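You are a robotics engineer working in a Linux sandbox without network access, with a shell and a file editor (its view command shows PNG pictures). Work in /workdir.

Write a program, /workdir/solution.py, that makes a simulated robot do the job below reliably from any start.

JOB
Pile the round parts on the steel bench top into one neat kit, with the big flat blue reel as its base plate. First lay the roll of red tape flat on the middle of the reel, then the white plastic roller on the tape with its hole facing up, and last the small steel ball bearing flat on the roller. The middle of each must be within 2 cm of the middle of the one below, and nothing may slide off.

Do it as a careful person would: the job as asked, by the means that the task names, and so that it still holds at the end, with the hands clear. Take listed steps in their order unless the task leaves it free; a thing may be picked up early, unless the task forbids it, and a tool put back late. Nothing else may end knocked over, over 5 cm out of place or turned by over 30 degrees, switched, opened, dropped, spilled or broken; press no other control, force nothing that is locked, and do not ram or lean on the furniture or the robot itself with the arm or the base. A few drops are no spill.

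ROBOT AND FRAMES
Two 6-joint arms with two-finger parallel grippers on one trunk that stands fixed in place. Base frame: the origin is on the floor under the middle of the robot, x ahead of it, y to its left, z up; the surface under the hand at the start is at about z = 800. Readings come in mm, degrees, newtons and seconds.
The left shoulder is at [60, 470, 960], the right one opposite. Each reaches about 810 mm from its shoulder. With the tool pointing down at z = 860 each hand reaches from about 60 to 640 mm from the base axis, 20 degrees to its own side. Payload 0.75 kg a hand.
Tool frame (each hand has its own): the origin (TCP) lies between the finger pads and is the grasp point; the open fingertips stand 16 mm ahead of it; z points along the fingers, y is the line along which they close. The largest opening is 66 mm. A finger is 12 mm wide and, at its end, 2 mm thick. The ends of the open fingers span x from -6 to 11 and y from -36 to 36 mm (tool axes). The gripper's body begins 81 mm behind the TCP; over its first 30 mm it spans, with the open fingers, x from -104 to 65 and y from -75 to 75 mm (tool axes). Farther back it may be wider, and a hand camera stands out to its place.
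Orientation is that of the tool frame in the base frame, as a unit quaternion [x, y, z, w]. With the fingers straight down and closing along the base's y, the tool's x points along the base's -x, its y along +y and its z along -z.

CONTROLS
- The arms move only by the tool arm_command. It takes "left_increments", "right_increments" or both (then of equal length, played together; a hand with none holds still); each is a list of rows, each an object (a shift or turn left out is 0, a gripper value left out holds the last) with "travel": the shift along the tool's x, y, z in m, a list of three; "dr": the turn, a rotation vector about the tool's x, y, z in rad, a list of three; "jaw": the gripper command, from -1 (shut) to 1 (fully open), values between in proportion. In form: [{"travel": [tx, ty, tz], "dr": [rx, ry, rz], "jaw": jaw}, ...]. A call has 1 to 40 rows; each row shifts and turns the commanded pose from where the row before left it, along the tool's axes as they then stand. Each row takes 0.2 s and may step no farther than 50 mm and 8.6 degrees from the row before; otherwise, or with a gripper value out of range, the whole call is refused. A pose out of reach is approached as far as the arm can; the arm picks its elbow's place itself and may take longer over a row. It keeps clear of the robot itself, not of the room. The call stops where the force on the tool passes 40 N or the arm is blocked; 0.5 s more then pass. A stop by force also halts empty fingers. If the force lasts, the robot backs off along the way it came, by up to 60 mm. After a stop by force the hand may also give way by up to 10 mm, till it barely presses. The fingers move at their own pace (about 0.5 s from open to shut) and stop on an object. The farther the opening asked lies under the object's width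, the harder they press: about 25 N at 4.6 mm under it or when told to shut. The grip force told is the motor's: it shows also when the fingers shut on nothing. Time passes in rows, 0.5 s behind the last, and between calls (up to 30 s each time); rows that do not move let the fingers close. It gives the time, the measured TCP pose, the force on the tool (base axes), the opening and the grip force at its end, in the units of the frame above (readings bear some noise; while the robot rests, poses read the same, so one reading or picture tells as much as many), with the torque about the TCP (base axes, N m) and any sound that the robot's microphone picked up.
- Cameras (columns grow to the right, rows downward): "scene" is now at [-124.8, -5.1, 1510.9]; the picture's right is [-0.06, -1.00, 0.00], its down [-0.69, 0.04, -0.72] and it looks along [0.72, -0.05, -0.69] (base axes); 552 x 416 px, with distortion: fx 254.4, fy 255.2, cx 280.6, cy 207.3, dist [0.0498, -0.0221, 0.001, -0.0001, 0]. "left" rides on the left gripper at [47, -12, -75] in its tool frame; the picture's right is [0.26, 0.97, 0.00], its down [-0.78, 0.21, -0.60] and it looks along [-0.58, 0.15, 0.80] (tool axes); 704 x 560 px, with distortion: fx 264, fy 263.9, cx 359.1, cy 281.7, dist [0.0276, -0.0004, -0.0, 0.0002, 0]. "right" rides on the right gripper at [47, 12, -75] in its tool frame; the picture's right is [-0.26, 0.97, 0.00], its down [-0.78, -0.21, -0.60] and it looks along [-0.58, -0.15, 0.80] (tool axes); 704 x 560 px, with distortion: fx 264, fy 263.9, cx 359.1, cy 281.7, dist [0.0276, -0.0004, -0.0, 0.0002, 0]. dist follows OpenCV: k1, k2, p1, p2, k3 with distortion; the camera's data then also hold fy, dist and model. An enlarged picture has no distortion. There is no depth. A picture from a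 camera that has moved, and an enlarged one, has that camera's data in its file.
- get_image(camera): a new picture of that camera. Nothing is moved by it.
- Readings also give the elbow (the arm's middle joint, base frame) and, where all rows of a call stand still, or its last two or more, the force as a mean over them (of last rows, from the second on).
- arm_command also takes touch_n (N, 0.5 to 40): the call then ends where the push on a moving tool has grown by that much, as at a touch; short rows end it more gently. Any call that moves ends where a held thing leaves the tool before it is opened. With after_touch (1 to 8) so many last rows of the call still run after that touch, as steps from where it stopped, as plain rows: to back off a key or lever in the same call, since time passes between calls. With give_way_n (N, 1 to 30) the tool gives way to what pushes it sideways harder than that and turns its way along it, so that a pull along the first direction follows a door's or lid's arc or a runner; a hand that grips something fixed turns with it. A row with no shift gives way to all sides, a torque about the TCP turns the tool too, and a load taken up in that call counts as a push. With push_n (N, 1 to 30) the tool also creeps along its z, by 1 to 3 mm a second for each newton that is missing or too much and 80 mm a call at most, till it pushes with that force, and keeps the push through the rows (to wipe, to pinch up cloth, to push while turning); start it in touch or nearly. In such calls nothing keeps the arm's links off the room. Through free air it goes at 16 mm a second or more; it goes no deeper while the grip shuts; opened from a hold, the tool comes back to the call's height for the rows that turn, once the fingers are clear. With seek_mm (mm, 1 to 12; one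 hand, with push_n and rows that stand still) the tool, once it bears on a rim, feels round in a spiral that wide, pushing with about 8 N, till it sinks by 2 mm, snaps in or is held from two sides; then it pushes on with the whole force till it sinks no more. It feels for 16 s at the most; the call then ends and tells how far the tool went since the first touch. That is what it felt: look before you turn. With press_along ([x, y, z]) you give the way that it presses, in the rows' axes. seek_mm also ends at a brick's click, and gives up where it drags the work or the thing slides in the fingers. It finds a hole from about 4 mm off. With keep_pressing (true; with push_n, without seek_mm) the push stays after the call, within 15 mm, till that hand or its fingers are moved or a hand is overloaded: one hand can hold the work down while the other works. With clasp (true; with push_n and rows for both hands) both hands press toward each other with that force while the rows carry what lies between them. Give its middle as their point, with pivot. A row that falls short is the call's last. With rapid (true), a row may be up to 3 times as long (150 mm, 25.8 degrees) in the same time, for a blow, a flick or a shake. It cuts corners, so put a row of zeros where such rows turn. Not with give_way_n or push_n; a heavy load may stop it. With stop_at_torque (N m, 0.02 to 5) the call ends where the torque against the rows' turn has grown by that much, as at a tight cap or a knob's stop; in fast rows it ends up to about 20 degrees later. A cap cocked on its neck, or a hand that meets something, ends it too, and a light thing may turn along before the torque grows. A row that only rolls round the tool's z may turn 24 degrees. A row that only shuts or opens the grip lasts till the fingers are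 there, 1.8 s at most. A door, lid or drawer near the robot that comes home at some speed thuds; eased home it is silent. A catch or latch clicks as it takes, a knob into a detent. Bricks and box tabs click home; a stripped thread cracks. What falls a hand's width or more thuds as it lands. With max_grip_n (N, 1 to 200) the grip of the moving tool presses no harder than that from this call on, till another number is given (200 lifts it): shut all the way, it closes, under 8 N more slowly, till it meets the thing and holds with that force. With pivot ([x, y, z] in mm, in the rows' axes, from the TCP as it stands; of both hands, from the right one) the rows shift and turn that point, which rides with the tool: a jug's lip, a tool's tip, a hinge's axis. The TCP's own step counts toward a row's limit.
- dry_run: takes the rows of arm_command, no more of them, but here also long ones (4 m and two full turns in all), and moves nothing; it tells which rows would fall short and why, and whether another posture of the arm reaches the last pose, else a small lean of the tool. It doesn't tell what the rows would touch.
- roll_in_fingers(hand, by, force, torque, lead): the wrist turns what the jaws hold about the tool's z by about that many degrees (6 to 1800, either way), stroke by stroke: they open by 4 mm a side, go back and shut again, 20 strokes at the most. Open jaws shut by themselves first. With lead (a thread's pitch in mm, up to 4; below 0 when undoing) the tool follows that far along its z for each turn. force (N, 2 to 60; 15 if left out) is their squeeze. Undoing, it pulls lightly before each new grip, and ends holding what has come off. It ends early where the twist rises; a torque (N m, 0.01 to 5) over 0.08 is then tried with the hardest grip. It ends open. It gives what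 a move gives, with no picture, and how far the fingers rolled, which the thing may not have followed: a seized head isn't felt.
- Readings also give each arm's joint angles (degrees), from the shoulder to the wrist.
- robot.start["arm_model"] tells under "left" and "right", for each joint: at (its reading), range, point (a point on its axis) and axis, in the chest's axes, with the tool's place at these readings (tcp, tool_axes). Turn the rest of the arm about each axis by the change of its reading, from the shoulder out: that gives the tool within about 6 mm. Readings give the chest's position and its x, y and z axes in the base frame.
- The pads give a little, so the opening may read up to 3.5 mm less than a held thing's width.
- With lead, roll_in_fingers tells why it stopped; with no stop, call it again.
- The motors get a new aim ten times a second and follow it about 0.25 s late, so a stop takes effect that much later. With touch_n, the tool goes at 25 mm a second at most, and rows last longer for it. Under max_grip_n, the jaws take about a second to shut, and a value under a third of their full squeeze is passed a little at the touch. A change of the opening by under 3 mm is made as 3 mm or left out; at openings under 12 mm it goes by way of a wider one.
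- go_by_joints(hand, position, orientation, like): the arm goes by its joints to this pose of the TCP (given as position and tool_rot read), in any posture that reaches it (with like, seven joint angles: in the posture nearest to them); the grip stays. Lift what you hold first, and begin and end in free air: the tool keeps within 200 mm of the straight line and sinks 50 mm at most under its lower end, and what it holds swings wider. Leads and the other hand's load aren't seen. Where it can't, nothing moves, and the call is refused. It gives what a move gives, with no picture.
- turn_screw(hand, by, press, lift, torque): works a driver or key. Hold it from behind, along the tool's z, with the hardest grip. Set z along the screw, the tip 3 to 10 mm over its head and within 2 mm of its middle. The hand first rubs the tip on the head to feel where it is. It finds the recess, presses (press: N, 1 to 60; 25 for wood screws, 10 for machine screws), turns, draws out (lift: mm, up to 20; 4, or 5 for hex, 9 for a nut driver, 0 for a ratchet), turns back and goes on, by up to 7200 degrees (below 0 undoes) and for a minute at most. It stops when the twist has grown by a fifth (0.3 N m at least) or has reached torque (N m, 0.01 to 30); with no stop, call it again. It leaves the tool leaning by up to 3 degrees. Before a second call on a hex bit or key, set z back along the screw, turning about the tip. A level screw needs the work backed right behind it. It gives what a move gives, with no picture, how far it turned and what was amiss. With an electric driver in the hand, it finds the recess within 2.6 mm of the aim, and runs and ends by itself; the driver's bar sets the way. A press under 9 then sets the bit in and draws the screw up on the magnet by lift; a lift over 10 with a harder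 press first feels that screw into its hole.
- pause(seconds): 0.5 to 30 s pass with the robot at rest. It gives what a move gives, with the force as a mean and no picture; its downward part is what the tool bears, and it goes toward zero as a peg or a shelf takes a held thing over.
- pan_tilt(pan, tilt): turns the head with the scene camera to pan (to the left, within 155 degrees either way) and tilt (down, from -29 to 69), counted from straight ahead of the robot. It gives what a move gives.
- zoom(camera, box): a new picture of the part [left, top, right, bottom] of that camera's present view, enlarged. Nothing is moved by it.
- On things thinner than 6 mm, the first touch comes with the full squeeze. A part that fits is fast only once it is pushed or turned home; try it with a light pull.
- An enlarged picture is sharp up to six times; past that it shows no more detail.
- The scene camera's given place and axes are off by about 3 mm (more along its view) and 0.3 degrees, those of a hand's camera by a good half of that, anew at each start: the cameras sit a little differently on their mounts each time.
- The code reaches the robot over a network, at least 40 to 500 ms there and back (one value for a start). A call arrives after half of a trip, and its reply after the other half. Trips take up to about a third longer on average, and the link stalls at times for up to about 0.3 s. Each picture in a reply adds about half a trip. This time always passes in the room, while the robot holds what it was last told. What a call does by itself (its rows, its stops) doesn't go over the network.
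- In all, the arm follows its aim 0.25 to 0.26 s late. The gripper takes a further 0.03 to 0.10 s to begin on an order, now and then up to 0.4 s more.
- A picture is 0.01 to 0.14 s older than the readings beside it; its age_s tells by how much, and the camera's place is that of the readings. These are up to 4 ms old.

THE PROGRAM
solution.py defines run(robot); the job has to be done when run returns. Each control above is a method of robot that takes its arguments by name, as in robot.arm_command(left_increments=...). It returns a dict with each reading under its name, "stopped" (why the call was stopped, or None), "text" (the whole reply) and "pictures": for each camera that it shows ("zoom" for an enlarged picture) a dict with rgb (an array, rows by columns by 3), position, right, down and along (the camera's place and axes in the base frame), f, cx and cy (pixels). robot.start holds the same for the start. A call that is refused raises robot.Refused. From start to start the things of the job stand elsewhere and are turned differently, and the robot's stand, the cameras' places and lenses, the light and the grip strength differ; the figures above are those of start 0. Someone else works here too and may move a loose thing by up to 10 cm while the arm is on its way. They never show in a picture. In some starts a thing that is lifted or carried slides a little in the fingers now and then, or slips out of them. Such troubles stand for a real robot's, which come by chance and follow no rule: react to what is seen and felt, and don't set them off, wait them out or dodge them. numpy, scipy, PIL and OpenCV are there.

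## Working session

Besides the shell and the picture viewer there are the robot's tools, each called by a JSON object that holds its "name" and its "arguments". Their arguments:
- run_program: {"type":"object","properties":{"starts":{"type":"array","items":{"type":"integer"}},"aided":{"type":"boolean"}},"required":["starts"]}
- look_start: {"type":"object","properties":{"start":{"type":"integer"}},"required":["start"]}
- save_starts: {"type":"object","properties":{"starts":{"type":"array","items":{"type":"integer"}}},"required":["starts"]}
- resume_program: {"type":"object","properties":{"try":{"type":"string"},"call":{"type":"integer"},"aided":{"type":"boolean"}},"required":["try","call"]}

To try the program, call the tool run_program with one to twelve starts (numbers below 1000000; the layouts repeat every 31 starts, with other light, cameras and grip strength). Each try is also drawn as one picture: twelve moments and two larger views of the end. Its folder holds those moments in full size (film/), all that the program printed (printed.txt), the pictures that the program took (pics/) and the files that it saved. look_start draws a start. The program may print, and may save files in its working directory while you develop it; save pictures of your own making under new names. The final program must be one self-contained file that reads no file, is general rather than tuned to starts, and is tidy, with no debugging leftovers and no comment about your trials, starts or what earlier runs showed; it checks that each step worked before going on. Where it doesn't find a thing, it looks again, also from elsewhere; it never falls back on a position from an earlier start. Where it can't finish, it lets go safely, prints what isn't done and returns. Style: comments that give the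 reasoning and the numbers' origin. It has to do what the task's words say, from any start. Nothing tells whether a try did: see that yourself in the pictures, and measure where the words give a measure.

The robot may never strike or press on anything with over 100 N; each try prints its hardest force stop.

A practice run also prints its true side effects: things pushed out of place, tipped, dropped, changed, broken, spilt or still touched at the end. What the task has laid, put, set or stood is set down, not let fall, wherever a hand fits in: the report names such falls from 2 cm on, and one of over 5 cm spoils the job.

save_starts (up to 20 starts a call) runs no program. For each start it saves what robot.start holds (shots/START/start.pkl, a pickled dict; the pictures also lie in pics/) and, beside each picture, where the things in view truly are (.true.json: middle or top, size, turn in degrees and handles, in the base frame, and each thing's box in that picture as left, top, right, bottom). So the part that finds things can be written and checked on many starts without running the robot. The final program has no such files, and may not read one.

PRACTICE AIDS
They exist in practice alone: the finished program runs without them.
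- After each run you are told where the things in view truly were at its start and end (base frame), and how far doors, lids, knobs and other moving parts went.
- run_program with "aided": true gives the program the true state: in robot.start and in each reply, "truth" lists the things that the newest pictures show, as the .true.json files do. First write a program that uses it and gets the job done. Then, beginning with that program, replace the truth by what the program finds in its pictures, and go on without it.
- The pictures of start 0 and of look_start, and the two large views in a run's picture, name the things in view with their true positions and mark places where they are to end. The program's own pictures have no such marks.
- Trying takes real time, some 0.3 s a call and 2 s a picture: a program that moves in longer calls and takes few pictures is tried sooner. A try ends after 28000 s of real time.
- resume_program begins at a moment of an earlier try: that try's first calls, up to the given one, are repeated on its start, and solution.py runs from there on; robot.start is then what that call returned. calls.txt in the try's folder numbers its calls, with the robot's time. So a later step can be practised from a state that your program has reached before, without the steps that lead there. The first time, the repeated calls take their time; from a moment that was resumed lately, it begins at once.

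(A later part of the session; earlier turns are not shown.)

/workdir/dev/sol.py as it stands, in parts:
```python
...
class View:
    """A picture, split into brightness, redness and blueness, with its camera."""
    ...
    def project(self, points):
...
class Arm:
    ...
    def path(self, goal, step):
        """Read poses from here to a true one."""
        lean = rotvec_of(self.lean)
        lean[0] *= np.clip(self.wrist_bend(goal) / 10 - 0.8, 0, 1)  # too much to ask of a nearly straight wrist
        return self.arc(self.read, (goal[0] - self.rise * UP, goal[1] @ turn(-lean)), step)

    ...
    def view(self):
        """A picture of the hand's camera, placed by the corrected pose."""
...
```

{"name": "run_program", "arguments": {"starts": [212,213,214,215,216,217,218,219,220,221,222,223]}}

```text
start 212: the program ran to its end; ended at 314 s after 226 calls; force stops 0; side effects: none; picture: runs/025_start212/film.png
truly, at the start (base frame, mm): insulating tape middle [469.0, -184.0, 809.0], turned 26.0 degrees; component reel middle [539.0, -8.0, 806.0], turned -28.0 degrees; idler roller middle [340.0, 112.0, 815.0], turned 157.0 degrees; ball bearing middle [325.0, -296.0, 806.0], turned 138.0 degrees; bars drawer middle [479.0, -300.0, 633.0], slid to 0.0 (shut 0.0, open 363.0); open paste jar middle [460.0, 418.0, 833.0], turned -90.0 degrees; solder bar middle [373.0, -209.0, 612.0], turned -87.0 degrees; solder bar middle [371.0, -390.0, 612.0], turned -88.0 degrees
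truly, at the end (base frame, mm): insulating tape middle [541.0, -4.0, 821.0], turned 125.0 degrees; component reel middle [539.0, -8.0, 806.0], turned -28.0 degrees; idler roller middle [543.0, -4.0, 846.0], turned 136.0 degrees; ball bearing middle [543.0, -5.0, 867.0], turned -117.0 degrees; lid middle [450.0, 658.0, 868.0], turned -80.0 degrees; open paste jar middle [460.0, 418.0, 833.0], turned -90.0 degrees; solder paste jar middle [450.0, 658.0, 836.0], turned -80.0 degrees; lid middle [420.0, 778.0, 868.0], turned -105.0 degrees; paste stencil middle [449.0, -745.0, 810.0], turned 90.0 degrees; solder paste jar middle [420.0, 778.0, 836.0], turned -105.0 degrees; viscometer power switch middle [646.0, 480.0, 846.0], turned to 0.0 degrees (shut 0.0, open 90.0); paste spatula middle [370.0, 595.0, 613.0], turned -96.0 degrees; spatulas drawer middle [479.0, 600.0, 633.0], slid to 0.0 (shut 0.0, open 363.0); solder bar middle [371.0, -390.0, 612.0], turned -88.0 degrees; viscometer spindle middle [740.0, 480.0, 1047.0], turned to 0.0 degrees (shut 0.0, open 360.0); paste stencil middle [750.0, -621.0, 1040.0], turned -90.0 degrees
truly, parts that move: bars drawer slides from 0 (shut) to 363 (open) mm: 0 at the start, 0 to 0 on the way, 0 at the end; viscometer power switch turns from 0 (shut) to 90 (open) degrees: 0 at the start, 0 to 0 on the way, 0 at the end; spatulas drawer slides from 0 (shut) to 363 (open) mm: 0 at the start, 0 to 0 on the way, 0 at the end; viscometer spindle turns from 0 (shut) to 360 (open) degrees: 0 at the start, 0 to 0 on the way, 0 at the end; tension gauge power switch turns from 0 (shut) to 90 (open) degrees: 0 at the start, 0 to 0 on the way, 0 at the end; paste mixer start button slides from 0 (shut) to 4 (open) mm: -0 at the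 start, -0 to -0 on the way, -0 at the end
Once more: the right arm stopped in row 7 (right hand): the held thing left the tool; the commanded pose is now the measured one.
Once more: the right arm stopped in row 3 (right hand): the held thing left the tool; the commanded pose is now the measured one.
Once more: the right arm stopped in row 19 (right hand): the held thing left the tool; the commanded pose is now the measured one.
Once more: the left arm stopped in row 9 (left hand): the held thing left the tool; the commanded pose is now the measured one.
The kit is complete.

start 213: the program ran to its end; ended at 141 s after 116 calls; force stops 0; side effects: none; picture: runs/025_start213/film.png
truly, at the start (base frame, mm): insulating tape middle [613.0, -264.0, 809.0], turned 92.0 degrees; component reel middle [365.0, -124.0, 806.0], turned 88.0 degrees; idler roller middle [350.0, 23.0, 815.0], turned -62.0 degrees; ball bearing middle [363.0, -361.0, 806.0], turned 169.0 degrees; bars drawer middle [479.0, -350.0, 633.0], slid to 0.0 (shut 0.0, open 363.0); solder bar middle [371.0, -440.0, 612.0], turned -88.0 degrees; solder bar middle [373.0, -259.0, 612.0], turned -87.0 degrees
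truly, at the end (base frame, mm): insulating tape middle [367.0, -122.0, 821.0], turned 117.0 degrees; component reel middle [365.0, -124.0, 806.0], turned 88.0 degrees; idler roller middle [365.0, -125.0, 846.0], turned -74.0 degrees; ball bearing middle [365.0, -123.0, 867.0], turned -175.0 degrees; lid middle [450.0, 633.0, 868.0], turned -80.0 degrees; solder paste jar middle [450.0, 633.0, 836.0], turned -80.0 degrees; open paste jar middle [460.0, 393.0, 833.0], turned -90.0 degrees; lid middle [420.0, 753.0, 868.0], turned -105.0 degrees; solder paste jar middle [420.0, 753.0, 836.0], turned -105.0 degrees; paste stencil middle [449.0, -795.0, 810.0], turned 90.0 degrees; viscometer power switch middle [646.0, 430.0, 846.0], turned to 0.0 degrees (shut 0.0, open 90.0); solder bar middle [371.0, -440.0, 612.0], turned -88.0 degrees; paste spatula middle [370.0, 545.0, 613.0], turned -96.0 degrees; spatulas drawer middle [479.0, 550.0, 633.0], slid to 0.0 (shut 0.0, open 363.0); bars drawer middle [479.0, -350.0, 633.0], slid to 0.0 (shut 0.0, open 363.0); viscometer spindle middle [740.0, 430.0, 1047.0], turned to 0.0 degrees (shut 0.0, open 360.0)
truly, parts that move: bars drawer slides from 0 (shut) to 363 (open) mm: 0 at the start, 0 to 0 on the way, 0 at the end; viscometer power switch turns from 0 (shut) to 90 (open) degrees: 0 at the start, 0 to 0 on the way, 0 at the end; paste mixer start button slides from 0 (shut) to 4 (open) mm: -0 at the start, -0 to -0 on the way, -0 at the end; spatulas drawer slides from 0 (shut) to 363 (open) mm: 0 at the start, 0 to 0 on the way, 0 at the end; viscometer spindle turns from 0 (shut) to 360 (open) degrees: 0 at the start, 0 to 0 on the way, 0 at the end; tension gauge power switch turns from 0 (shut) to 90 (open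) degrees: 0 at the start, 0 to 0 on the way, 0 at the end
Once more: the tape is no longer where it was.
The kit is complete.

start 214: the program ran to its end; ended at 161 s after 114 calls; force stops 0; side effects: none; picture: runs/025_start214/film.png
truly, at the start (base frame, mm): insulating tape middle [476.0, -241.0, 809.0], turned 25.0 degrees; component reel middle [500.0, 64.0, 806.0], turned -179.0 degrees; idler roller middle [424.0, 250.0, 815.0], turned 43.0 degrees; ball bearing middle [397.0, -85.0, 806.0], turned 121.0 degrees; paste stencil middle [449.0, -695.0, 810.0], turned 90.0 degrees
truly, at the end (base frame, mm): insulating tape middle [501.0, 64.0, 821.0], turned 108.0 degrees; component reel middle [500.0, 64.0, 806.0], turned -178.0 degrees; idler roller middle [500.0, 65.0, 846.0], turned 33.0 degrees; ball bearing middle [500.0, 64.0, 867.0], turned 137.0 degrees; open paste jar middle [433.0, 530.0, 833.0], turned -90.0 degrees; paste stencil middle [449.0, -695.0, 810.0], turned 90.0 degrees; lid middle [423.0, 770.0, 868.0], turned -80.0 degrees; solder paste jar middle [423.0, 770.0, 836.0], turned -80.0 degrees; viscometer power switch middle [646.0, 530.0, 846.0], turned to 0.0 degrees (shut 0.0, open 90.0); paste spatula middle [370.0, 645.0, 613.0], turned -96.0 degrees; spatulas drawer middle [479.0, 650.0, 633.0], slid to 0.0 (shut 0.0, open 363.0); viscometer spindle middle [740.0, 530.0, 1047.0], turned to 0.0 degrees (shut 0.0, open 360.0); solder paste jar middle [393.0, 890.0, 836.0], turned -105.0 degrees; solder bar middle [371.0, -340.0, 612.0], turned -88.0 degrees; paste stencil middle [750.0, -571.0, 1040.0], turned -90.0 degrees; paste stencil middle [750.0, -572.0, 896.0], turned -90.0 degrees
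truly, parts that move: viscometer power switch turns from 0 (shut) to 90 (open) degrees: 0 at the start, 0 to 0 on the way, 0 at the end; spatulas drawer slides from 0 (shut) to 363 (open) mm: 0 at the start, 0 to 0 on the way, 0 at the end; viscometer spindle turns from 0 (shut) to 360 (open) degrees: 0 at the start, 0 to 0 on the way, 0 at the end; bars drawer slides from 0 (shut) to 363 (open) mm: 0 at the start, 0 to 0 on the way, 0 at the end; tension gauge power switch turns from 0 (shut) to 90 (open) degrees: 0 at the start, 0 to 0 on the way, 0 at the end
Once more: the tape is no longer where it was.
The kit is complete.

start 215: the program ran to its end; ended at 207 s after 114 calls; force stops 0; side effects: none; picture: runs/025_start215/film.png
truly, at the start (base frame, mm): insulating tape middle [670.0, -271.0, 809.0], turned 143.0 degrees; component reel middle [426.0, -67.0, 806.0], turned -60.0 degrees; idler roller middle [457.0, 131.0, 815.0], turned -114.0 degrees; ball bearing middle [457.0, -353.0, 806.0], turned 68.0 degrees; bars drawer middle [529.0, -300.0, 633.0], slid to 0.0 (shut 0.0, open 363.0); solder bar middle [421.0, -390.0, 612.0], turned -88.0 degrees; solder bar middle [423.0, -209.0, 612.0], turned -87.0 degrees
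truly, at the end (base frame, mm): insulating tape middle [424.0, -68.0, 821.0], turned 174.0 degrees; component reel middle [426.0, -67.0, 806.0], turned -60.0 degrees; idler roller middle [424.0, -72.0, 846.0], turned -104.0 degrees; ball bearing middle [422.0, -72.0, 867.0], turned 100.0 degrees; open paste jar middle [510.0, 412.0, 833.0], turned -90.0 degrees; solder paste jar middle [500.0, 652.0, 836.0], turned -80.0 degrees; lid middle [470.0, 772.0, 868.0], turned -105.0 degrees; solder paste jar middle [470.0, 772.0, 836.0], turned -105.0 degrees; paste stencil middle [499.0, -745.0, 810.0], turned 90.0 degrees; paste spatula middle [420.0, 595.0, 613.0], turned -96.0 degrees; viscometer power switch middle [696.0, 480.0, 846.0], turned to 0.0 degrees (shut 0.0, open 90.0); solder bar middle [421.0, -390.0, 612.0], turned -88.0 degrees; spatulas drawer middle [529.0, 600.0, 633.0], slid to 0.0 (shut 0.0, open 363.0)
truly, parts that move: bars drawer slides from 0 (shut) to 363 (open) mm: 0 at the start, 0 to 0 on the way, 0 at the end; viscometer power switch turns from 0 (shut) to 90 (open) degrees: 0 at the start, 0 to 0 on the way, 0 at the end; spatulas drawer slides from 0 (shut) to 363 (open) mm: 0 at the start, 0 to 0 on the way, 0 at the end
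Once more: the roller is no longer where it was.
The kit is complete.

start 216: the program ran to its end; ended at 221 s after 176 calls; force stops 0; side effects: none; picture: runs/025_start216/film.png
truly, at the start (base frame, mm): insulating tape middle [439.0, -252.0, 809.0], turned -123.0 degrees; component reel middle [512.0, 96.0, 806.0], turned 143.0 degrees; idler roller middle [547.0, 303.0, 815.0], turned -166.0 degrees; ball bearing middle [449.0, -146.0, 806.0], turned -125.0 degrees; solder bar middle [373.0, -209.0, 612.0], turned -87.0 degrees
truly, at the end (base frame, mm): insulating tape middle [515.0, 94.0, 821.0], turned -84.0 degrees; component reel middle [512.0, 96.0, 806.0], turned 143.0 degrees; idler roller middle [515.0, 93.0, 846.0], turned 173.0 degrees; ball bearing middle [516.0, 93.0, 867.0], turned -92.0 degrees; open paste jar middle [508.0, 480.0, 833.0], turned -90.0 degrees; lid middle [498.0, 720.0, 868.0], turned -80.0 degrees; solder paste jar middle [498.0, 720.0, 836.0], turned -80.0 degrees; paste stencil middle [449.0, -745.0, 810.0], turned 90.0 degrees; viscometer power switch middle [646.0, 480.0, 846.0], turned to 0.0 degrees (shut 0.0, open 90.0); lid middle [468.0, 840.0, 868.0], turned -105.0 degrees; paste spatula middle [369.0, 595.0, 613.0], turned -95.0 degrees; solder paste jar middle [468.0, 840.0, 836.0], turned -105.0 degrees; solder bar middle [372.0, -390.0, 612.0], turned -88.0 degrees; spatulas drawer middle [479.0, 600.0, 633.0], slid to 0.0 (shut 0.0, open 363.0); viscometer spindle middle [740.0, 480.0, 1047.0], turned to 0.0 degrees (shut 0.0, open 360.0); bars drawer middle [479.0, -300.0, 633.0], slid to 0.0 (shut 0.0, open 363.0)
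truly, parts that move: viscometer power switch turns from 0 (shut) to 90 (open) degrees: 0 at the start, 0 to 0 on the way, 0 at the end; spatulas drawer slides from 0 (shut) to 363 (open) mm: 0 at the start, 0 to 0 on the way, 0 at the end; viscometer spindle turns from 0 (shut) to 360 (open) degrees: 0 at the start, 0 to 0 on the way, 0 at the end; bars drawer slides from 0 (shut) to 363 (open) mm: 0 at the start, 0 to 0 on the way, 0 at the end; paste mixer start button slides from 0 (shut) to 4 (open) mm: -0 at the start, -0 to -0 on the way, -0 at the end; tension gauge power switch turns from 0 (shut) to 90 (open) degrees: 0 at the start, 0 to 0 on the way, 0 at the end; viscometer head slides from 0 (shut) to 56 (open) mm: 0 at the start, 0 to 0 on the way, 0 at the end
Once more: the tape is no longer where it was.
The kit is complete.

start 217: the program ran to its end; ended at 247 s after 182 calls; force stops 0; side effects: none; picture: runs/025_start217/film.png
truly, at the start (base frame, mm): insulating tape middle [579.0, -221.0, 809.0], turned -83.0 degrees; component reel middle [596.0, 42.0, 806.0], turned 46.0 degrees; idler roller middle [460.0, 242.0, 815.0], turned 120.0 degrees; ball bearing middle [334.0, -167.0, 806.0], turned 147.0 degrees; open paste jar middle [460.0, 436.0, 833.0], turned -90.0 degrees; solder bar middle [373.0, -209.0, 612.0], turned -87.0 degrees
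truly, at the end (base frame, mm): insulating tape middle [593.0, 43.0, 821.0], turned -32.0 degrees; component reel middle [596.0, 42.0, 806.0], turned 46.0 degrees; idler roller middle [599.0, 43.0, 846.0], turned 68.0 degrees; ball bearing middle [594.0, 46.0, 867.0], turned 168.0 degrees; open paste jar middle [460.0, 436.0, 833.0], turned -90.0 degrees; lid middle [450.0, 676.0, 868.0], turned -80.0 degrees; solder paste jar middle [450.0, 676.0, 836.0], turned -80.0 degrees; paste stencil middle [449.0, -745.0, 810.0], turned 90.0 degrees; lid middle [420.0, 796.0, 868.0], turned -105.0 degrees; solder paste jar middle [420.0, 796.0, 836.0], turned -105.0 degrees; viscometer power switch middle [646.0, 480.0, 846.0], turned to 0.0 degrees (shut 0.0, open 90.0); paste spatula middle [370.0, 595.0, 613.0], turned -96.0 degrees; spatulas drawer middle [479.0, 600.0, 633.0], slid to 0.0 (shut 0.0, open 363.0); solder bar middle [371.0, -390.0, 612.0], turned -88.0 degrees; viscometer spindle middle [740.0, 480.0, 1047.0], turned to 0.0 degrees (shut 0.0, open 360.0); paste stencil middle [750.0, -621.0, 1040.0], turned -90.0 degrees
truly, parts that move: viscometer power switch turns from 0 (shut) to 90 (open) degrees: 0 at the start, 0 to 0 on the way, 0 at the end; spatulas drawer slides from 0 (shut) to 363 (open) mm: 0 at the start, 0 to 0 on the way, 0 at the end; viscometer spindle turns from 0 (shut) to 360 (open) degrees: 0 at the start, 0 to 0 on the way, 0 at the end; bars drawer slides from 0 (shut) to 363 (open) mm: 0 at the start, 0 to 0 on the way, 0 at the end; tension gauge power switch turns from 0 (shut) to 90 (open) degrees: 0 at the start, 0 to 0 on the way, 0 at the end
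Once more: the left arm stopped in row 5 (left hand): the held thing left the tool; the commanded pose is now the measured one.
Once more: the left arm stopped in row 1 (left hand): the held thing left the tool; the commanded pose is now the measured one.
The kit is complete.

start 218: the program ran to its end; ended at 151 s after 102 calls; force stops 0; side effects: none; picture: runs/025_start218/film.png
truly, at the start (base frame, mm): insulating tape middle [538.0, -249.0, 809.0], turned -165.0 degrees; component reel middle [573.0, -70.0, 806.0], turned -6.0 degrees; idler roller middle [367.0, 129.0, 815.0], turned 126.0 degrees; ball bearing middle [339.0, -283.0, 806.0], turned -27.0 degrees; open paste jar middle [460.0, 442.0, 833.0], turned -90.0 degrees
truly, at the end (base frame, mm): insulating tape middle [573.0, -72.0, 821.0], turned -92.0 degrees; component reel middle [573.0, -70.0, 806.0], turned -6.0 degrees; idler roller middle [577.0, -68.0, 846.0], turned 102.0 degrees; ball bearing middle [577.0, -69.0, 867.0], turned 38.0 degrees; open paste jar middle [460.0, 442.0, 833.0], turned -90.0 degrees; lid middle [450.0, 682.0, 868.0], turned -80.0 degrees; solder paste jar middle [450.0, 682.0, 836.0], turned -80.0 degrees; paste stencil middle [449.0, -745.0, 810.0], turned 90.0 degrees; lid middle [420.0, 802.0, 868.0], turned -105.0 degrees; solder paste jar middle [420.0, 802.0, 836.0], turned -105.0 degrees; viscometer power switch middle [646.0, 480.0, 846.0], turned to 0.0 degrees (shut 0.0, open 90.0); paste spatula middle [370.0, 595.0, 613.0], turned -96.0 degrees; solder bar middle [371.0, -390.0, 612.0], turned -88.0 degrees; spatulas drawer middle [479.0, 600.0, 633.0], slid to 0.0 (shut 0.0, open 363.0); viscometer spindle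 middle [740.0, 480.0, 1047.0], turned to 0.0 degrees (shut 0.0, open 360.0); bars drawer middle [479.0, -300.0, 633.0], slid to 0.0 (shut 0.0, open 363.0)
truly, parts that move: viscometer power switch turns from 0 (shut) to 90 (open) degrees: 0 at the start, 0 to 0 on the way, 0 at the end; spatulas drawer slides from 0 (shut) to 363 (open) mm: 0 at the start, 0 to 0 on the way, 0 at the end; viscometer spindle turns from 0 (shut) to 360 (open) degrees: 0 at the start, 0 to 0 on the way, 0 at the end; bars drawer slides from 0 (shut) to 363 (open) mm: 0 at the start, 0 to 0 on the way, 0 at the end; tension gauge power switch turns from 0 (shut) to 90 (open) degrees: 0 at the start, 0 to 0 on the way, 0 at the end; paste mixer start button slides from 0 (shut) to 4 (open) mm: -0 at the start, -0 to -0 on the way, -0 at the end
The kit is complete.

start 219: the program ran to its end; ended at 165 s after 118 calls; force stops 0; side effects: none; picture: runs/025_start219/film.png
truly, at the start (base frame, mm): insulating tape middle [567.0, -171.0, 809.0], turned 131.0 degrees; component reel middle [394.0, -115.0, 806.0], turned -1.0 degrees; idler roller middle [322.0, 21.0, 815.0], turned -98.0 degrees; ball bearing middle [381.0, -297.0, 806.0], turned 157.0 degrees; open paste jar middle [460.0, 377.0, 833.0], turned -90.0 degrees; bars drawer middle [479.0, -300.0, 633.0], slid to 0.0 (shut 0.0, open 363.0)
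truly, at the end (base frame, mm): insulating tape middle [393.0, -110.0, 821.0], turned 148.0 degrees; component reel middle [394.0, -115.0, 806.0], turned -1.0 degrees; idler roller middle [395.0, -112.0, 846.0], turned -113.0 degrees; ball bearing middle [397.0, -109.0, 867.0], turned 177.0 degrees; lid middle [450.0, 617.0, 868.0], turned -80.0 degrees; solder paste jar middle [450.0, 617.0, 836.0], turned -80.0 degrees; open paste jar middle [460.0, 377.0, 833.0], turned -90.0 degrees; lid middle [420.0, 737.0, 868.0], turned -105.0 degrees; solder paste jar middle [420.0, 737.0, 836.0], turned -105.0 degrees; paste stencil middle [449.0, -745.0, 810.0], turned 90.0 degrees; viscometer power switch middle [646.0, 480.0, 846.0], turned to 0.0 degrees (shut 0.0, open 90.0); paste spatula middle [370.0, 595.0, 613.0], turned -96.0 degrees; spatulas drawer middle [479.0, 600.0, 633.0], slid to 0.0 (shut 0.0, open 363.0); solder bar middle [371.0, -390.0, 612.0], turned -88.0 degrees; viscometer spindle middle [740.0, 480.0, 1047.0], turned to 0.0 degrees (shut 0.0, open 360.0); paste stencil middle [750.0, -621.0, 1040.0], turned -90.0 degrees
truly, parts that move: bars drawer slides from 0 (shut) to 363 (open) mm: 0 at the start, 0 to 0 on the way, 0 at the end; viscometer power switch turns from 0 (shut) to 90 (open) degrees: 0 at the start, 0 to 0 on the way, 0 at the end; spatulas drawer slides from 0 (shut) to 363 (open) mm: 0 at the start, 0 to 0 on the way, 0 at the end; viscometer spindle turns from 0 (shut) to 360 (open) degrees: 0 at the start, 0 to 0 on the way, 0 at the end; tension gauge power switch turns from 0 (shut) to 90 (open) degrees: 0 at the start, 0 to 0 on the way, 0 at the end; paste mixer start button slides from 0 (shut) to 4 (open) mm: -0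 at the start, -0 to -0 on the way, -0 at the end
Once more: the tape is no longer where it was.
The kit is complete.

start 220: the program ran to its end; ended at 163 s after 101 calls; force stops 0; side effects: none; picture: runs/025_start220/film.png
truly, at the start (base frame, mm): insulating tape middle [558.0, -295.0, 809.0], turned 111.0 degrees; component reel middle [516.0, -19.0, 806.0], turned 22.0 degrees; idler roller middle [479.0, 151.0, 815.0], turned -33.0 degrees; ball bearing middle [478.0, -281.0, 806.0], turned -62.0 degrees; solder bar middle [423.0, -209.0, 612.0], turned -87.0 degrees; bars drawer middle [529.0, -300.0, 633.0], slid to 0.0 (shut 0.0, open 363.0)
truly, at the end (base frame, mm): insulating tape middle [514.0, -19.0, 821.0], turned 138.0 degrees; component reel middle [516.0, -19.0, 806.0], turned 22.0 degrees; idler roller middle [517.0, -19.0, 846.0], turned -68.0 degrees; ball bearing middle [518.0, -19.0, 867.0], turned -42.0 degrees; open paste jar middle [510.0, 434.0, 833.0], turned -90.0 degrees; lid middle [500.0, 674.0, 868.0], turned -80.0 degrees; solder paste jar middle [500.0, 674.0, 836.0], turned -80.0 degrees; lid middle [470.0, 794.0, 868.0], turned -105.0 degrees; paste stencil middle [499.0, -745.0, 810.0], turned 90.0 degrees; solder paste jar middle [470.0, 794.0, 836.0], turned -105.0 degrees; paste spatula middle [419.0, 595.0, 613.0], turned -95.0 degrees; viscometer power switch middle [696.0, 480.0, 846.0], turned to 0.0 degrees (shut 0.0, open 90.0); solder bar middle [422.0, -390.0, 612.0], turned -88.0 degrees; spatulas drawer middle [529.0, 600.0, 633.0], slid to 0.0 (shut 0.0, open 363.0)
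truly, parts that move: bars drawer slides from 0 (shut) to 363 (open) mm: 0 at the start, 0 to 0 on the way, 0 at the end; spatulas drawer slides from 0 (shut) to 363 (open) mm: 0 at the start, 0 to 0 on the way, 0 at the end; viscometer power switch turns from 0 (shut) to 90 (open) degrees: 0 at the start, 0 to 0 on the way, 0 at the end; tension gauge power switch turns from 0 (shut) to 90 (open) degrees: 0 at the start, 0 to 0 on the way, 0 at the end
The kit is complete.

start 221: the program ran to its end; ended at 183 s after 121 calls; force stops 0; side effects: none; picture: runs/025_start221/film.png
truly, at the start (base frame, mm): insulating tape middle [564.0, -187.0, 809.0], turned 27.0 degrees; component reel middle [581.0, -8.0, 806.0], turned 77.0 degrees; idler roller middle [343.0, 162.0, 815.0], turned 19.0 degrees; ball bearing middle [339.0, -303.0, 806.0], turned -18.0 degrees; solder bar middle [373.0, -209.0, 612.0], turned -87.0 degrees
truly, at the end (base frame, mm): insulating tape middle [581.0, -8.0, 821.0], turned 68.0 degrees; component reel middle [581.0, -8.0, 806.0], turned 77.0 degrees; idler roller middle [580.0, -7.0, 846.0], turned -6.0 degrees; ball bearing middle [579.0, -7.0, 867.0], turned 51.0 degrees; open paste jar middle [424.0, 480.0, 833.0], turned -90.0 degrees; lid middle [414.0, 720.0, 868.0], turned -80.0 degrees; solder paste jar middle [414.0, 720.0, 836.0], turned -80.0 degrees; paste stencil middle [449.0, -745.0, 810.0], turned 90.0 degrees; viscometer power switch middle [646.0, 480.0, 846.0], turned to 0.0 degrees (shut 0.0, open 90.0); lid middle [384.0, 840.0, 868.0], turned -105.0 degrees; solder paste jar middle [384.0, 840.0, 836.0], turned -105.0 degrees; paste spatula middle [370.0, 595.0,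 613.0], turned -96.0 degrees; solder bar middle [371.0, -390.0, 612.0], turned -88.0 degrees; spatulas drawer middle [479.0, 600.0, 633.0], slid to 0.0 (shut 0.0, open 363.0); viscometer spindle middle [740.0, 480.0, 1047.0], turned to 0.0 degrees (shut 0.0, open 360.0); paste mixer start button middle [603.0, 800.0, 852.0], slid to -0.0 (shut 0.0, open 4.0)
truly, parts that move: spatulas drawer slides from 0 (shut) to 363 (open) mm: 0 at the start, 0 to 0 on the way, 0 at the end; viscometer spindle turns from 0 (shut) to 360 (open) degrees: 0 at the start, 0 to 0 on the way, 0 at the end; paste mixer start button slides from 0 (shut) to 4 (open) mm: -0 at the start, -0 to -0 on the way, -0 at the end; bars drawer slides from 0 (shut) to 363 (open) mm: 0 at the start, 0 to 0 on the way, 0 at the end; viscometer power switch turns from 0 (shut) to 90 (open) degrees: 0 at the start, 0 to 0 on the way, 0 at the end; tension gauge power switch turns from 0 (shut) to 90 (open) degrees: 0 at the start, 0 to 0 on the way, 0 at the end
Once more: the fingers missed the tape.
The kit is complete.

start 222: the program ran to its end; ended at 126 s after 102 calls; force stops 0; side effects: none; picture: runs/025_start222/film.png
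truly, at the start (base frame, mm): insulating tape middle [425.0, -347.0, 809.0], turned 107.0 degrees; component reel middle [425.0, -93.0, 806.0], turned 8.0 degrees; idler roller middle [362.0, 98.0, 815.0], turned 168.0 degrees; ball bearing middle [380.0, -255.0, 806.0], turned 141.0 degrees; solder bar middle [373.0, -209.0, 612.0], turned -87.0 degrees; open paste jar middle [460.0, 397.0, 833.0], turned -90.0 degrees
truly, at the end (base frame, mm): insulating tape middle [426.0, -93.0, 821.0], turned 135.0 degrees; component reel middle [425.0, -93.0, 806.0], turned 8.0 degrees; idler roller middle [428.0, -92.0, 846.0], turned 152.0 degrees; ball bearing middle [428.0, -93.0, 867.0], turned 153.0 degrees; lid middle [450.0, 637.0, 868.0], turned -80.0 degrees; solder paste jar middle [450.0, 637.0, 836.0], turned -80.0 degrees; open paste jar middle [460.0, 397.0, 833.0], turned -90.0 degrees; lid middle [420.0, 757.0, 868.0], turned -105.0 degrees; solder paste jar middle [420.0, 757.0, 836.0], turned -105.0 degrees; paste stencil middle [449.0, -745.0, 810.0], turned 90.0 degrees; viscometer power switch middle [646.0, 480.0, 846.0], turned to 0.0 degrees (shut 0.0, open 90.0); paste spatula middle [370.0, 595.0, 613.0], turned -96.0 degrees; solder bar middle [371.0, -390.0, 612.0], turned -88.0 degrees; spatulas drawer middle [479.0, 600.0, 633.0], slid to 0.0 (shut 0.0, open 363.0); viscometer spindle middle [740.0, 480.0, 1047.0], turned to 0.0 degrees (shut 0.0, open 360.0); bars drawer middle [479.0, -300.0, 633.0], slid to 0.0 (shut 0.0, open 363.0)
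truly, parts that move: viscometer power switch turns from 0 (shut) to 90 (open) degrees: 0 at the start, 0 to 0 on the way, 0 at the end; spatulas drawer slides from 0 (shut) to 363 (open) mm: 0 at the start, 0 to 0 on the way, 0 at the end; viscometer spindle turns from 0 (shut) to 360 (open) degrees: 0 at the start, 0 to 0 on the way, 0 at the end; paste mixer start button slides from 0 (shut) to 4 (open) mm: -0 at the start, -0 to -0 on the way, -0 at the end; bars drawer slides from 0 (shut) to 363 (open) mm: 0 at the start, 0 to 0 on the way, 0 at the end
The kit is complete.

start 223: the program ran to its end; ended at 304 s after 185 calls; force stops 0; side effects: none; picture: runs/025_start223/film.png
truly, at the start (base frame, mm): insulating tape middle [711.0, -219.0, 809.0], turned -42.0 degrees; component reel middle [610.0, 69.0, 806.0], turned 3.0 degrees; idler roller middle [405.0, 269.0, 815.0], turned 105.0 degrees; ball bearing middle [518.0, -256.0, 806.0], turned -84.0 degrees; paste stencil middle [449.0, -745.0, 810.0], turned 90.0 degrees; open paste jar middle [514.0, 480.0, 833.0], turned -90.0 degrees
truly, at the end (base frame, mm): insulating tape middle [611.0, 70.0, 821.0], turned -11.0 degrees; component reel middle [610.0, 69.0, 806.0], turned 4.0 degrees; idler roller middle [611.0, 66.0, 846.0], turned 159.0 degrees; ball bearing middle [610.0, 66.0, 867.0], turned -37.0 degrees; open paste jar middle [514.0, 480.0, 833.0], turned -90.0 degrees; solder paste jar middle [504.0, 720.0, 836.0], turned -80.0 degrees; paste stencil middle [449.0, -745.0, 810.0], turned 90.0 degrees; viscometer power switch middle [646.0, 480.0, 846.0], turned to 0.0 degrees (shut 0.0, open 90.0); lid middle [474.0, 840.0, 868.0], turned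 -105.0 degrees; paste spatula middle [370.0, 595.0, 613.0], turned -96.0 degrees; solder paste jar middle [474.0, 840.0, 836.0], turned -105.0 degrees; spatulas drawer middle [479.0, 600.0, 633.0], slid to 0.0 (shut 0.0, open 363.0); solder bar middle [371.0, -390.0, 612.0], turned -88.0 degrees; viscometer spindle middle [740.0, 480.0, 1047.0], turned to 0.0 degrees (shut 0.0, open 360.0); paste stencil middle [750.0, -621.0, 1040.0], turned -90.0 degrees; paste stencil middle [750.0, -622.0, 896.0], turned -90.0 degrees
truly, parts that move: viscometer power switch turns from 0 (shut) to 90 (open) degrees: 0 at the start, 0 to 0 on the way, 0 at the end; spatulas drawer slides from 0 (shut) to 363 (open) mm: 0 at the start, 0 to 0 on the way, 0 at the end; viscometer spindle turns from 0 (shut) to 360 (open) degrees: 0 at the start, 0 to 0 on the way, 0 at the end; bars drawer slides from 0 (shut) to 363 (open) mm: 0 at the start, 0 to 0 on the way, 0 at the end; tension gauge power switch turns from 0 (shut) to 90 (open) degrees: 0 at the start, 0 to 0 on the way, 0 at the end
Once more: the tape is no longer where it was.
The kit is complete.
```

```bash
cd /workdir && md5sum solution.py runs/025_start223/solution.py && cat > /tmp/kits.py <<'E'
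import glob, json, re, sys, cv2, numpy as np
sys.path.insert(0, '/workdir/dev')
import sol
def load(p):
    d = json.load(open(p[:-4] + '.json')); d['rgb'] = cv2.imread(p)[..., ::-1]; return d
def crop(view, rgb, pt, half=42):
    u, v = view.project(np.array(pt, float))
    return cv2.resize(cv2.getRectSubPix(np.ascontiguousarray(rgb), (2*half, 2*half), (float(u), float(v))), (190, 190), interpolation=cv2.INTER_CUBIC)
reels = {200:(425,-81),201:(614,-31),202:(549,65),203:(510,-55),204:(434,82),205:(597,-96),206:(436,7),207:(522,-148),208:(610,-109),209:(524,-7),210:(510,-97),211:(471,77),
212:(539,-8),213:(365,-124),214:(500,64),215:(426,-67),216:(512,96),217:(596,42),218:(573,-70),219:(394,-115),220:(516,-19),221:(581,-8),222:(425,-93),223:(610,69)}
cells = []
for s, xy in reels.items():
    d = glob.glob(f'/workdir/runs/02[25]_start{s}')[0]
    z = sorted(glob.glob(d + '/pics/*_zoom.png'))
    pair = []
    for group in (z[-6:-3], z[-3:]):
        best = None
        for p in group:
            pic = load(p); v = sol.View(pic); uv = v.project(np.array([*xy, 845.]))
            m = min(uv[0], v.size[0] - uv[0])
            if best is None or m > best[0]: best = (m, v, pic['rgb'])
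        pair.append(crop(best[1], best[2], [*xy, 845], 60)[..., ::-1].copy())
    cv2.putText(pair[0], str(s), (3, 16), 0, 0.6, (0, 255, 255), 2)
    cells.append(np.hstack(pair))
cv2.imwrite('/tmp/kits.png', np.vstack([np.hstack(cells[i:i+4]) for i in range(0, 24, 4)]))
E
python3 /tmp/kits.py; rm -rf dev/__pycache__; ls runs/025_start221/pics | grep png | head -24 | tr '\n' ' '
python3 - <<'E'
import cv2, glob, numpy as np
ps=[p for p in sorted(glob.glob('/workdir/runs/025_start221/pics/*.png')) if ('right' in p or 'left' in p) and '/000' not in p][:6]
print(ps)
ims=[cv2.resize(cv2.imread(p),(528,420)) for p in ps]
cv2.imwrite('/tmp/miss221.png', np.vstack([np.hstack(ims[:3]),np.hstack(ims[3:])]))
E
```

```text
c7abafac20ae875b60d39c49933eab02  solution.py
c7abafac20ae875b60d39c49933eab02  runs/025_start223/solution.py
000_left.png 000_right.png 000_scene.png 005_scene.png 006_zoom.png 007_zoom.png 008_zoom.png 014_right.png 016_right.png 018_right.png 030_scene.png 031_zoom.png 032_zoom.png 033_zoom.png 039_right.png 041_right.png 043_right.png 050_right.png 052_right.png 067_scene.png 068_zoom.png 069_zoom.png 070_zoom.png 076_right.png ['/workdir/runs/025_start221/pics/014_right.png', '/workdir/runs/025_start221/pics/016_right.png', '/workdir/runs/025_start221/pics/018_right.png', '/workdir/runs/025_start221/pics/039_right.png', '/workdir/runs/025_start221/pics/041_right.png', '/workdir/runs/025_start221/pics/043_right.png']
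```

View /tmp/kits.png

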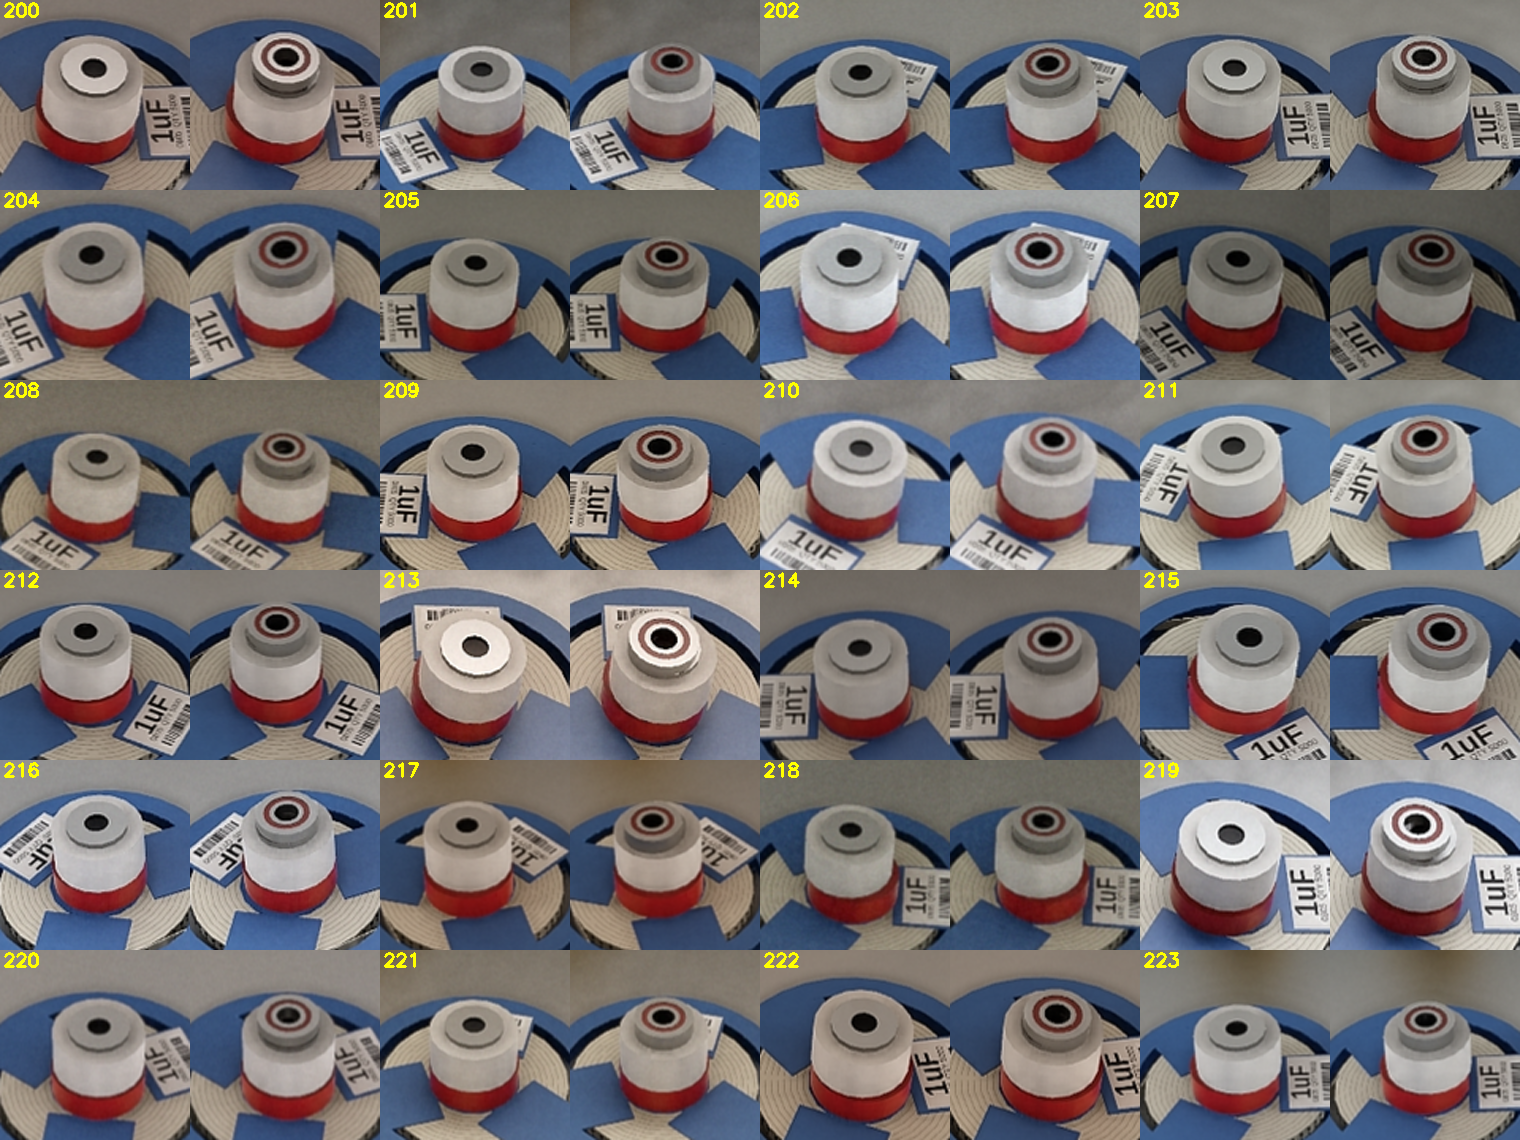

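View /tmp/miss221.png

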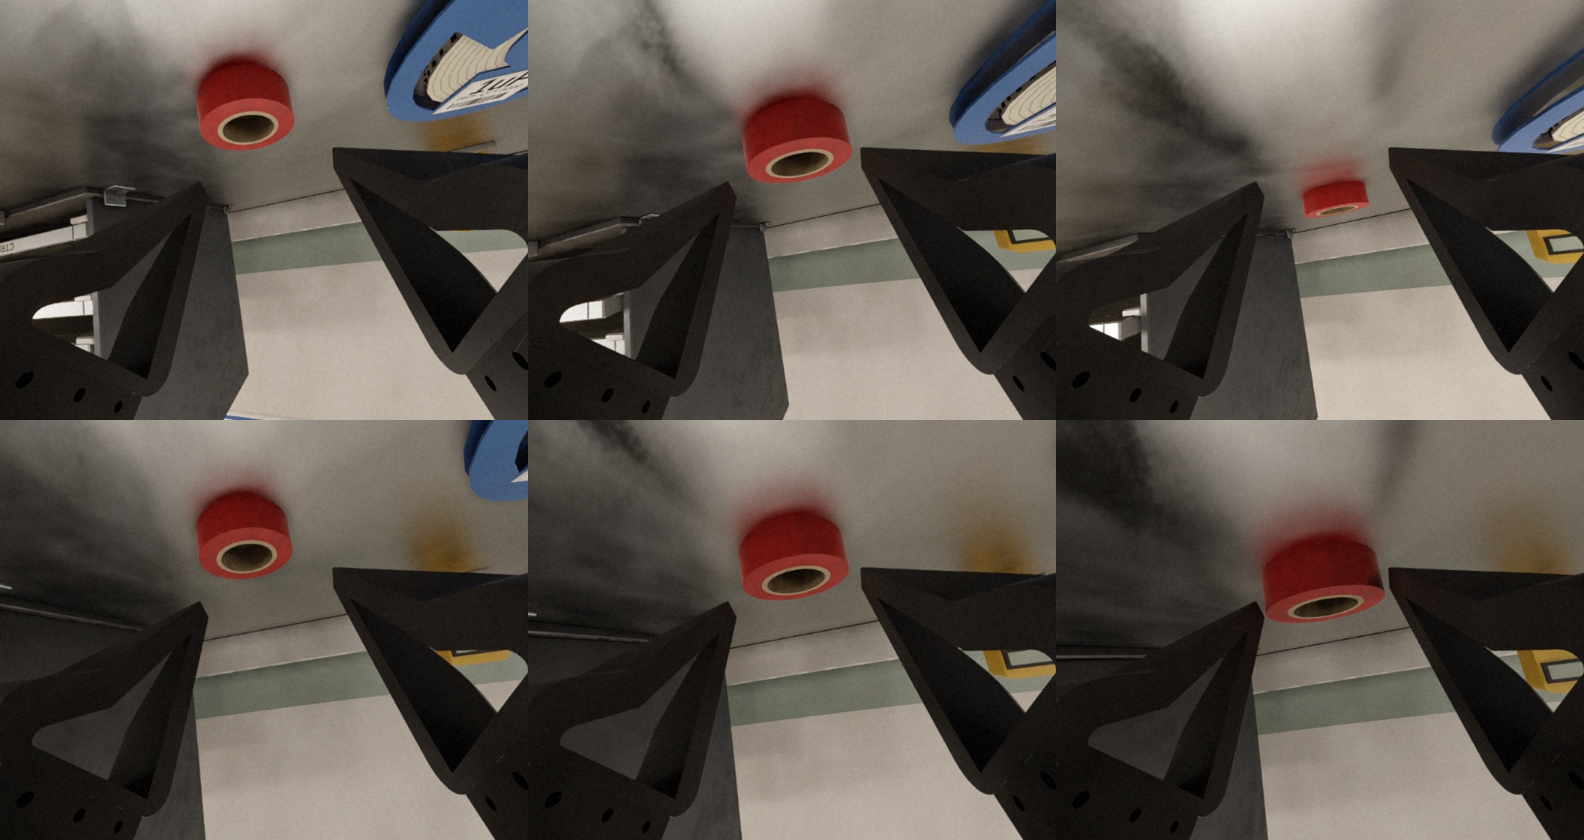

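```bash
cd /workdir && python3 - <<'E'
import cv2, glob, numpy as np
ps=[p for p in sorted(glob.glob('/workdir/runs/022_start211/pics/*.png')) if ('right' in p or 'left' in p) and '/000' not in p]
print([p.split('/')[-1] for p in ps])
ims=[]
for p in ps[:16]:
    im=cv2.resize(cv2.imread(p),(396,315)); cv2.putText(im,p.split('/')[-1],(4,305),0,0.6,(0,255,255),2); ims.append(im)
cv2.imwrite('/tmp/miss211.png', np.vstack([np.hstack(ims[i:i+4]) for i in range(0,16,4)]))
E
```

```text
['013_right.png', '016_right.png', '018_right.png', '020_right.png', '022_right.png', '029_right.png', '032_right.png', '062_right.png', '064_right.png', '066_right.png', '069_right.png', '076_right.png', '078_right.png', '104_left.png', '106_left.png', '108_left.png', '114_left.png', '117_left.png', '141_right.png', '143_right.png', '145_right.png', '151_right.png', '153_right.png']
```

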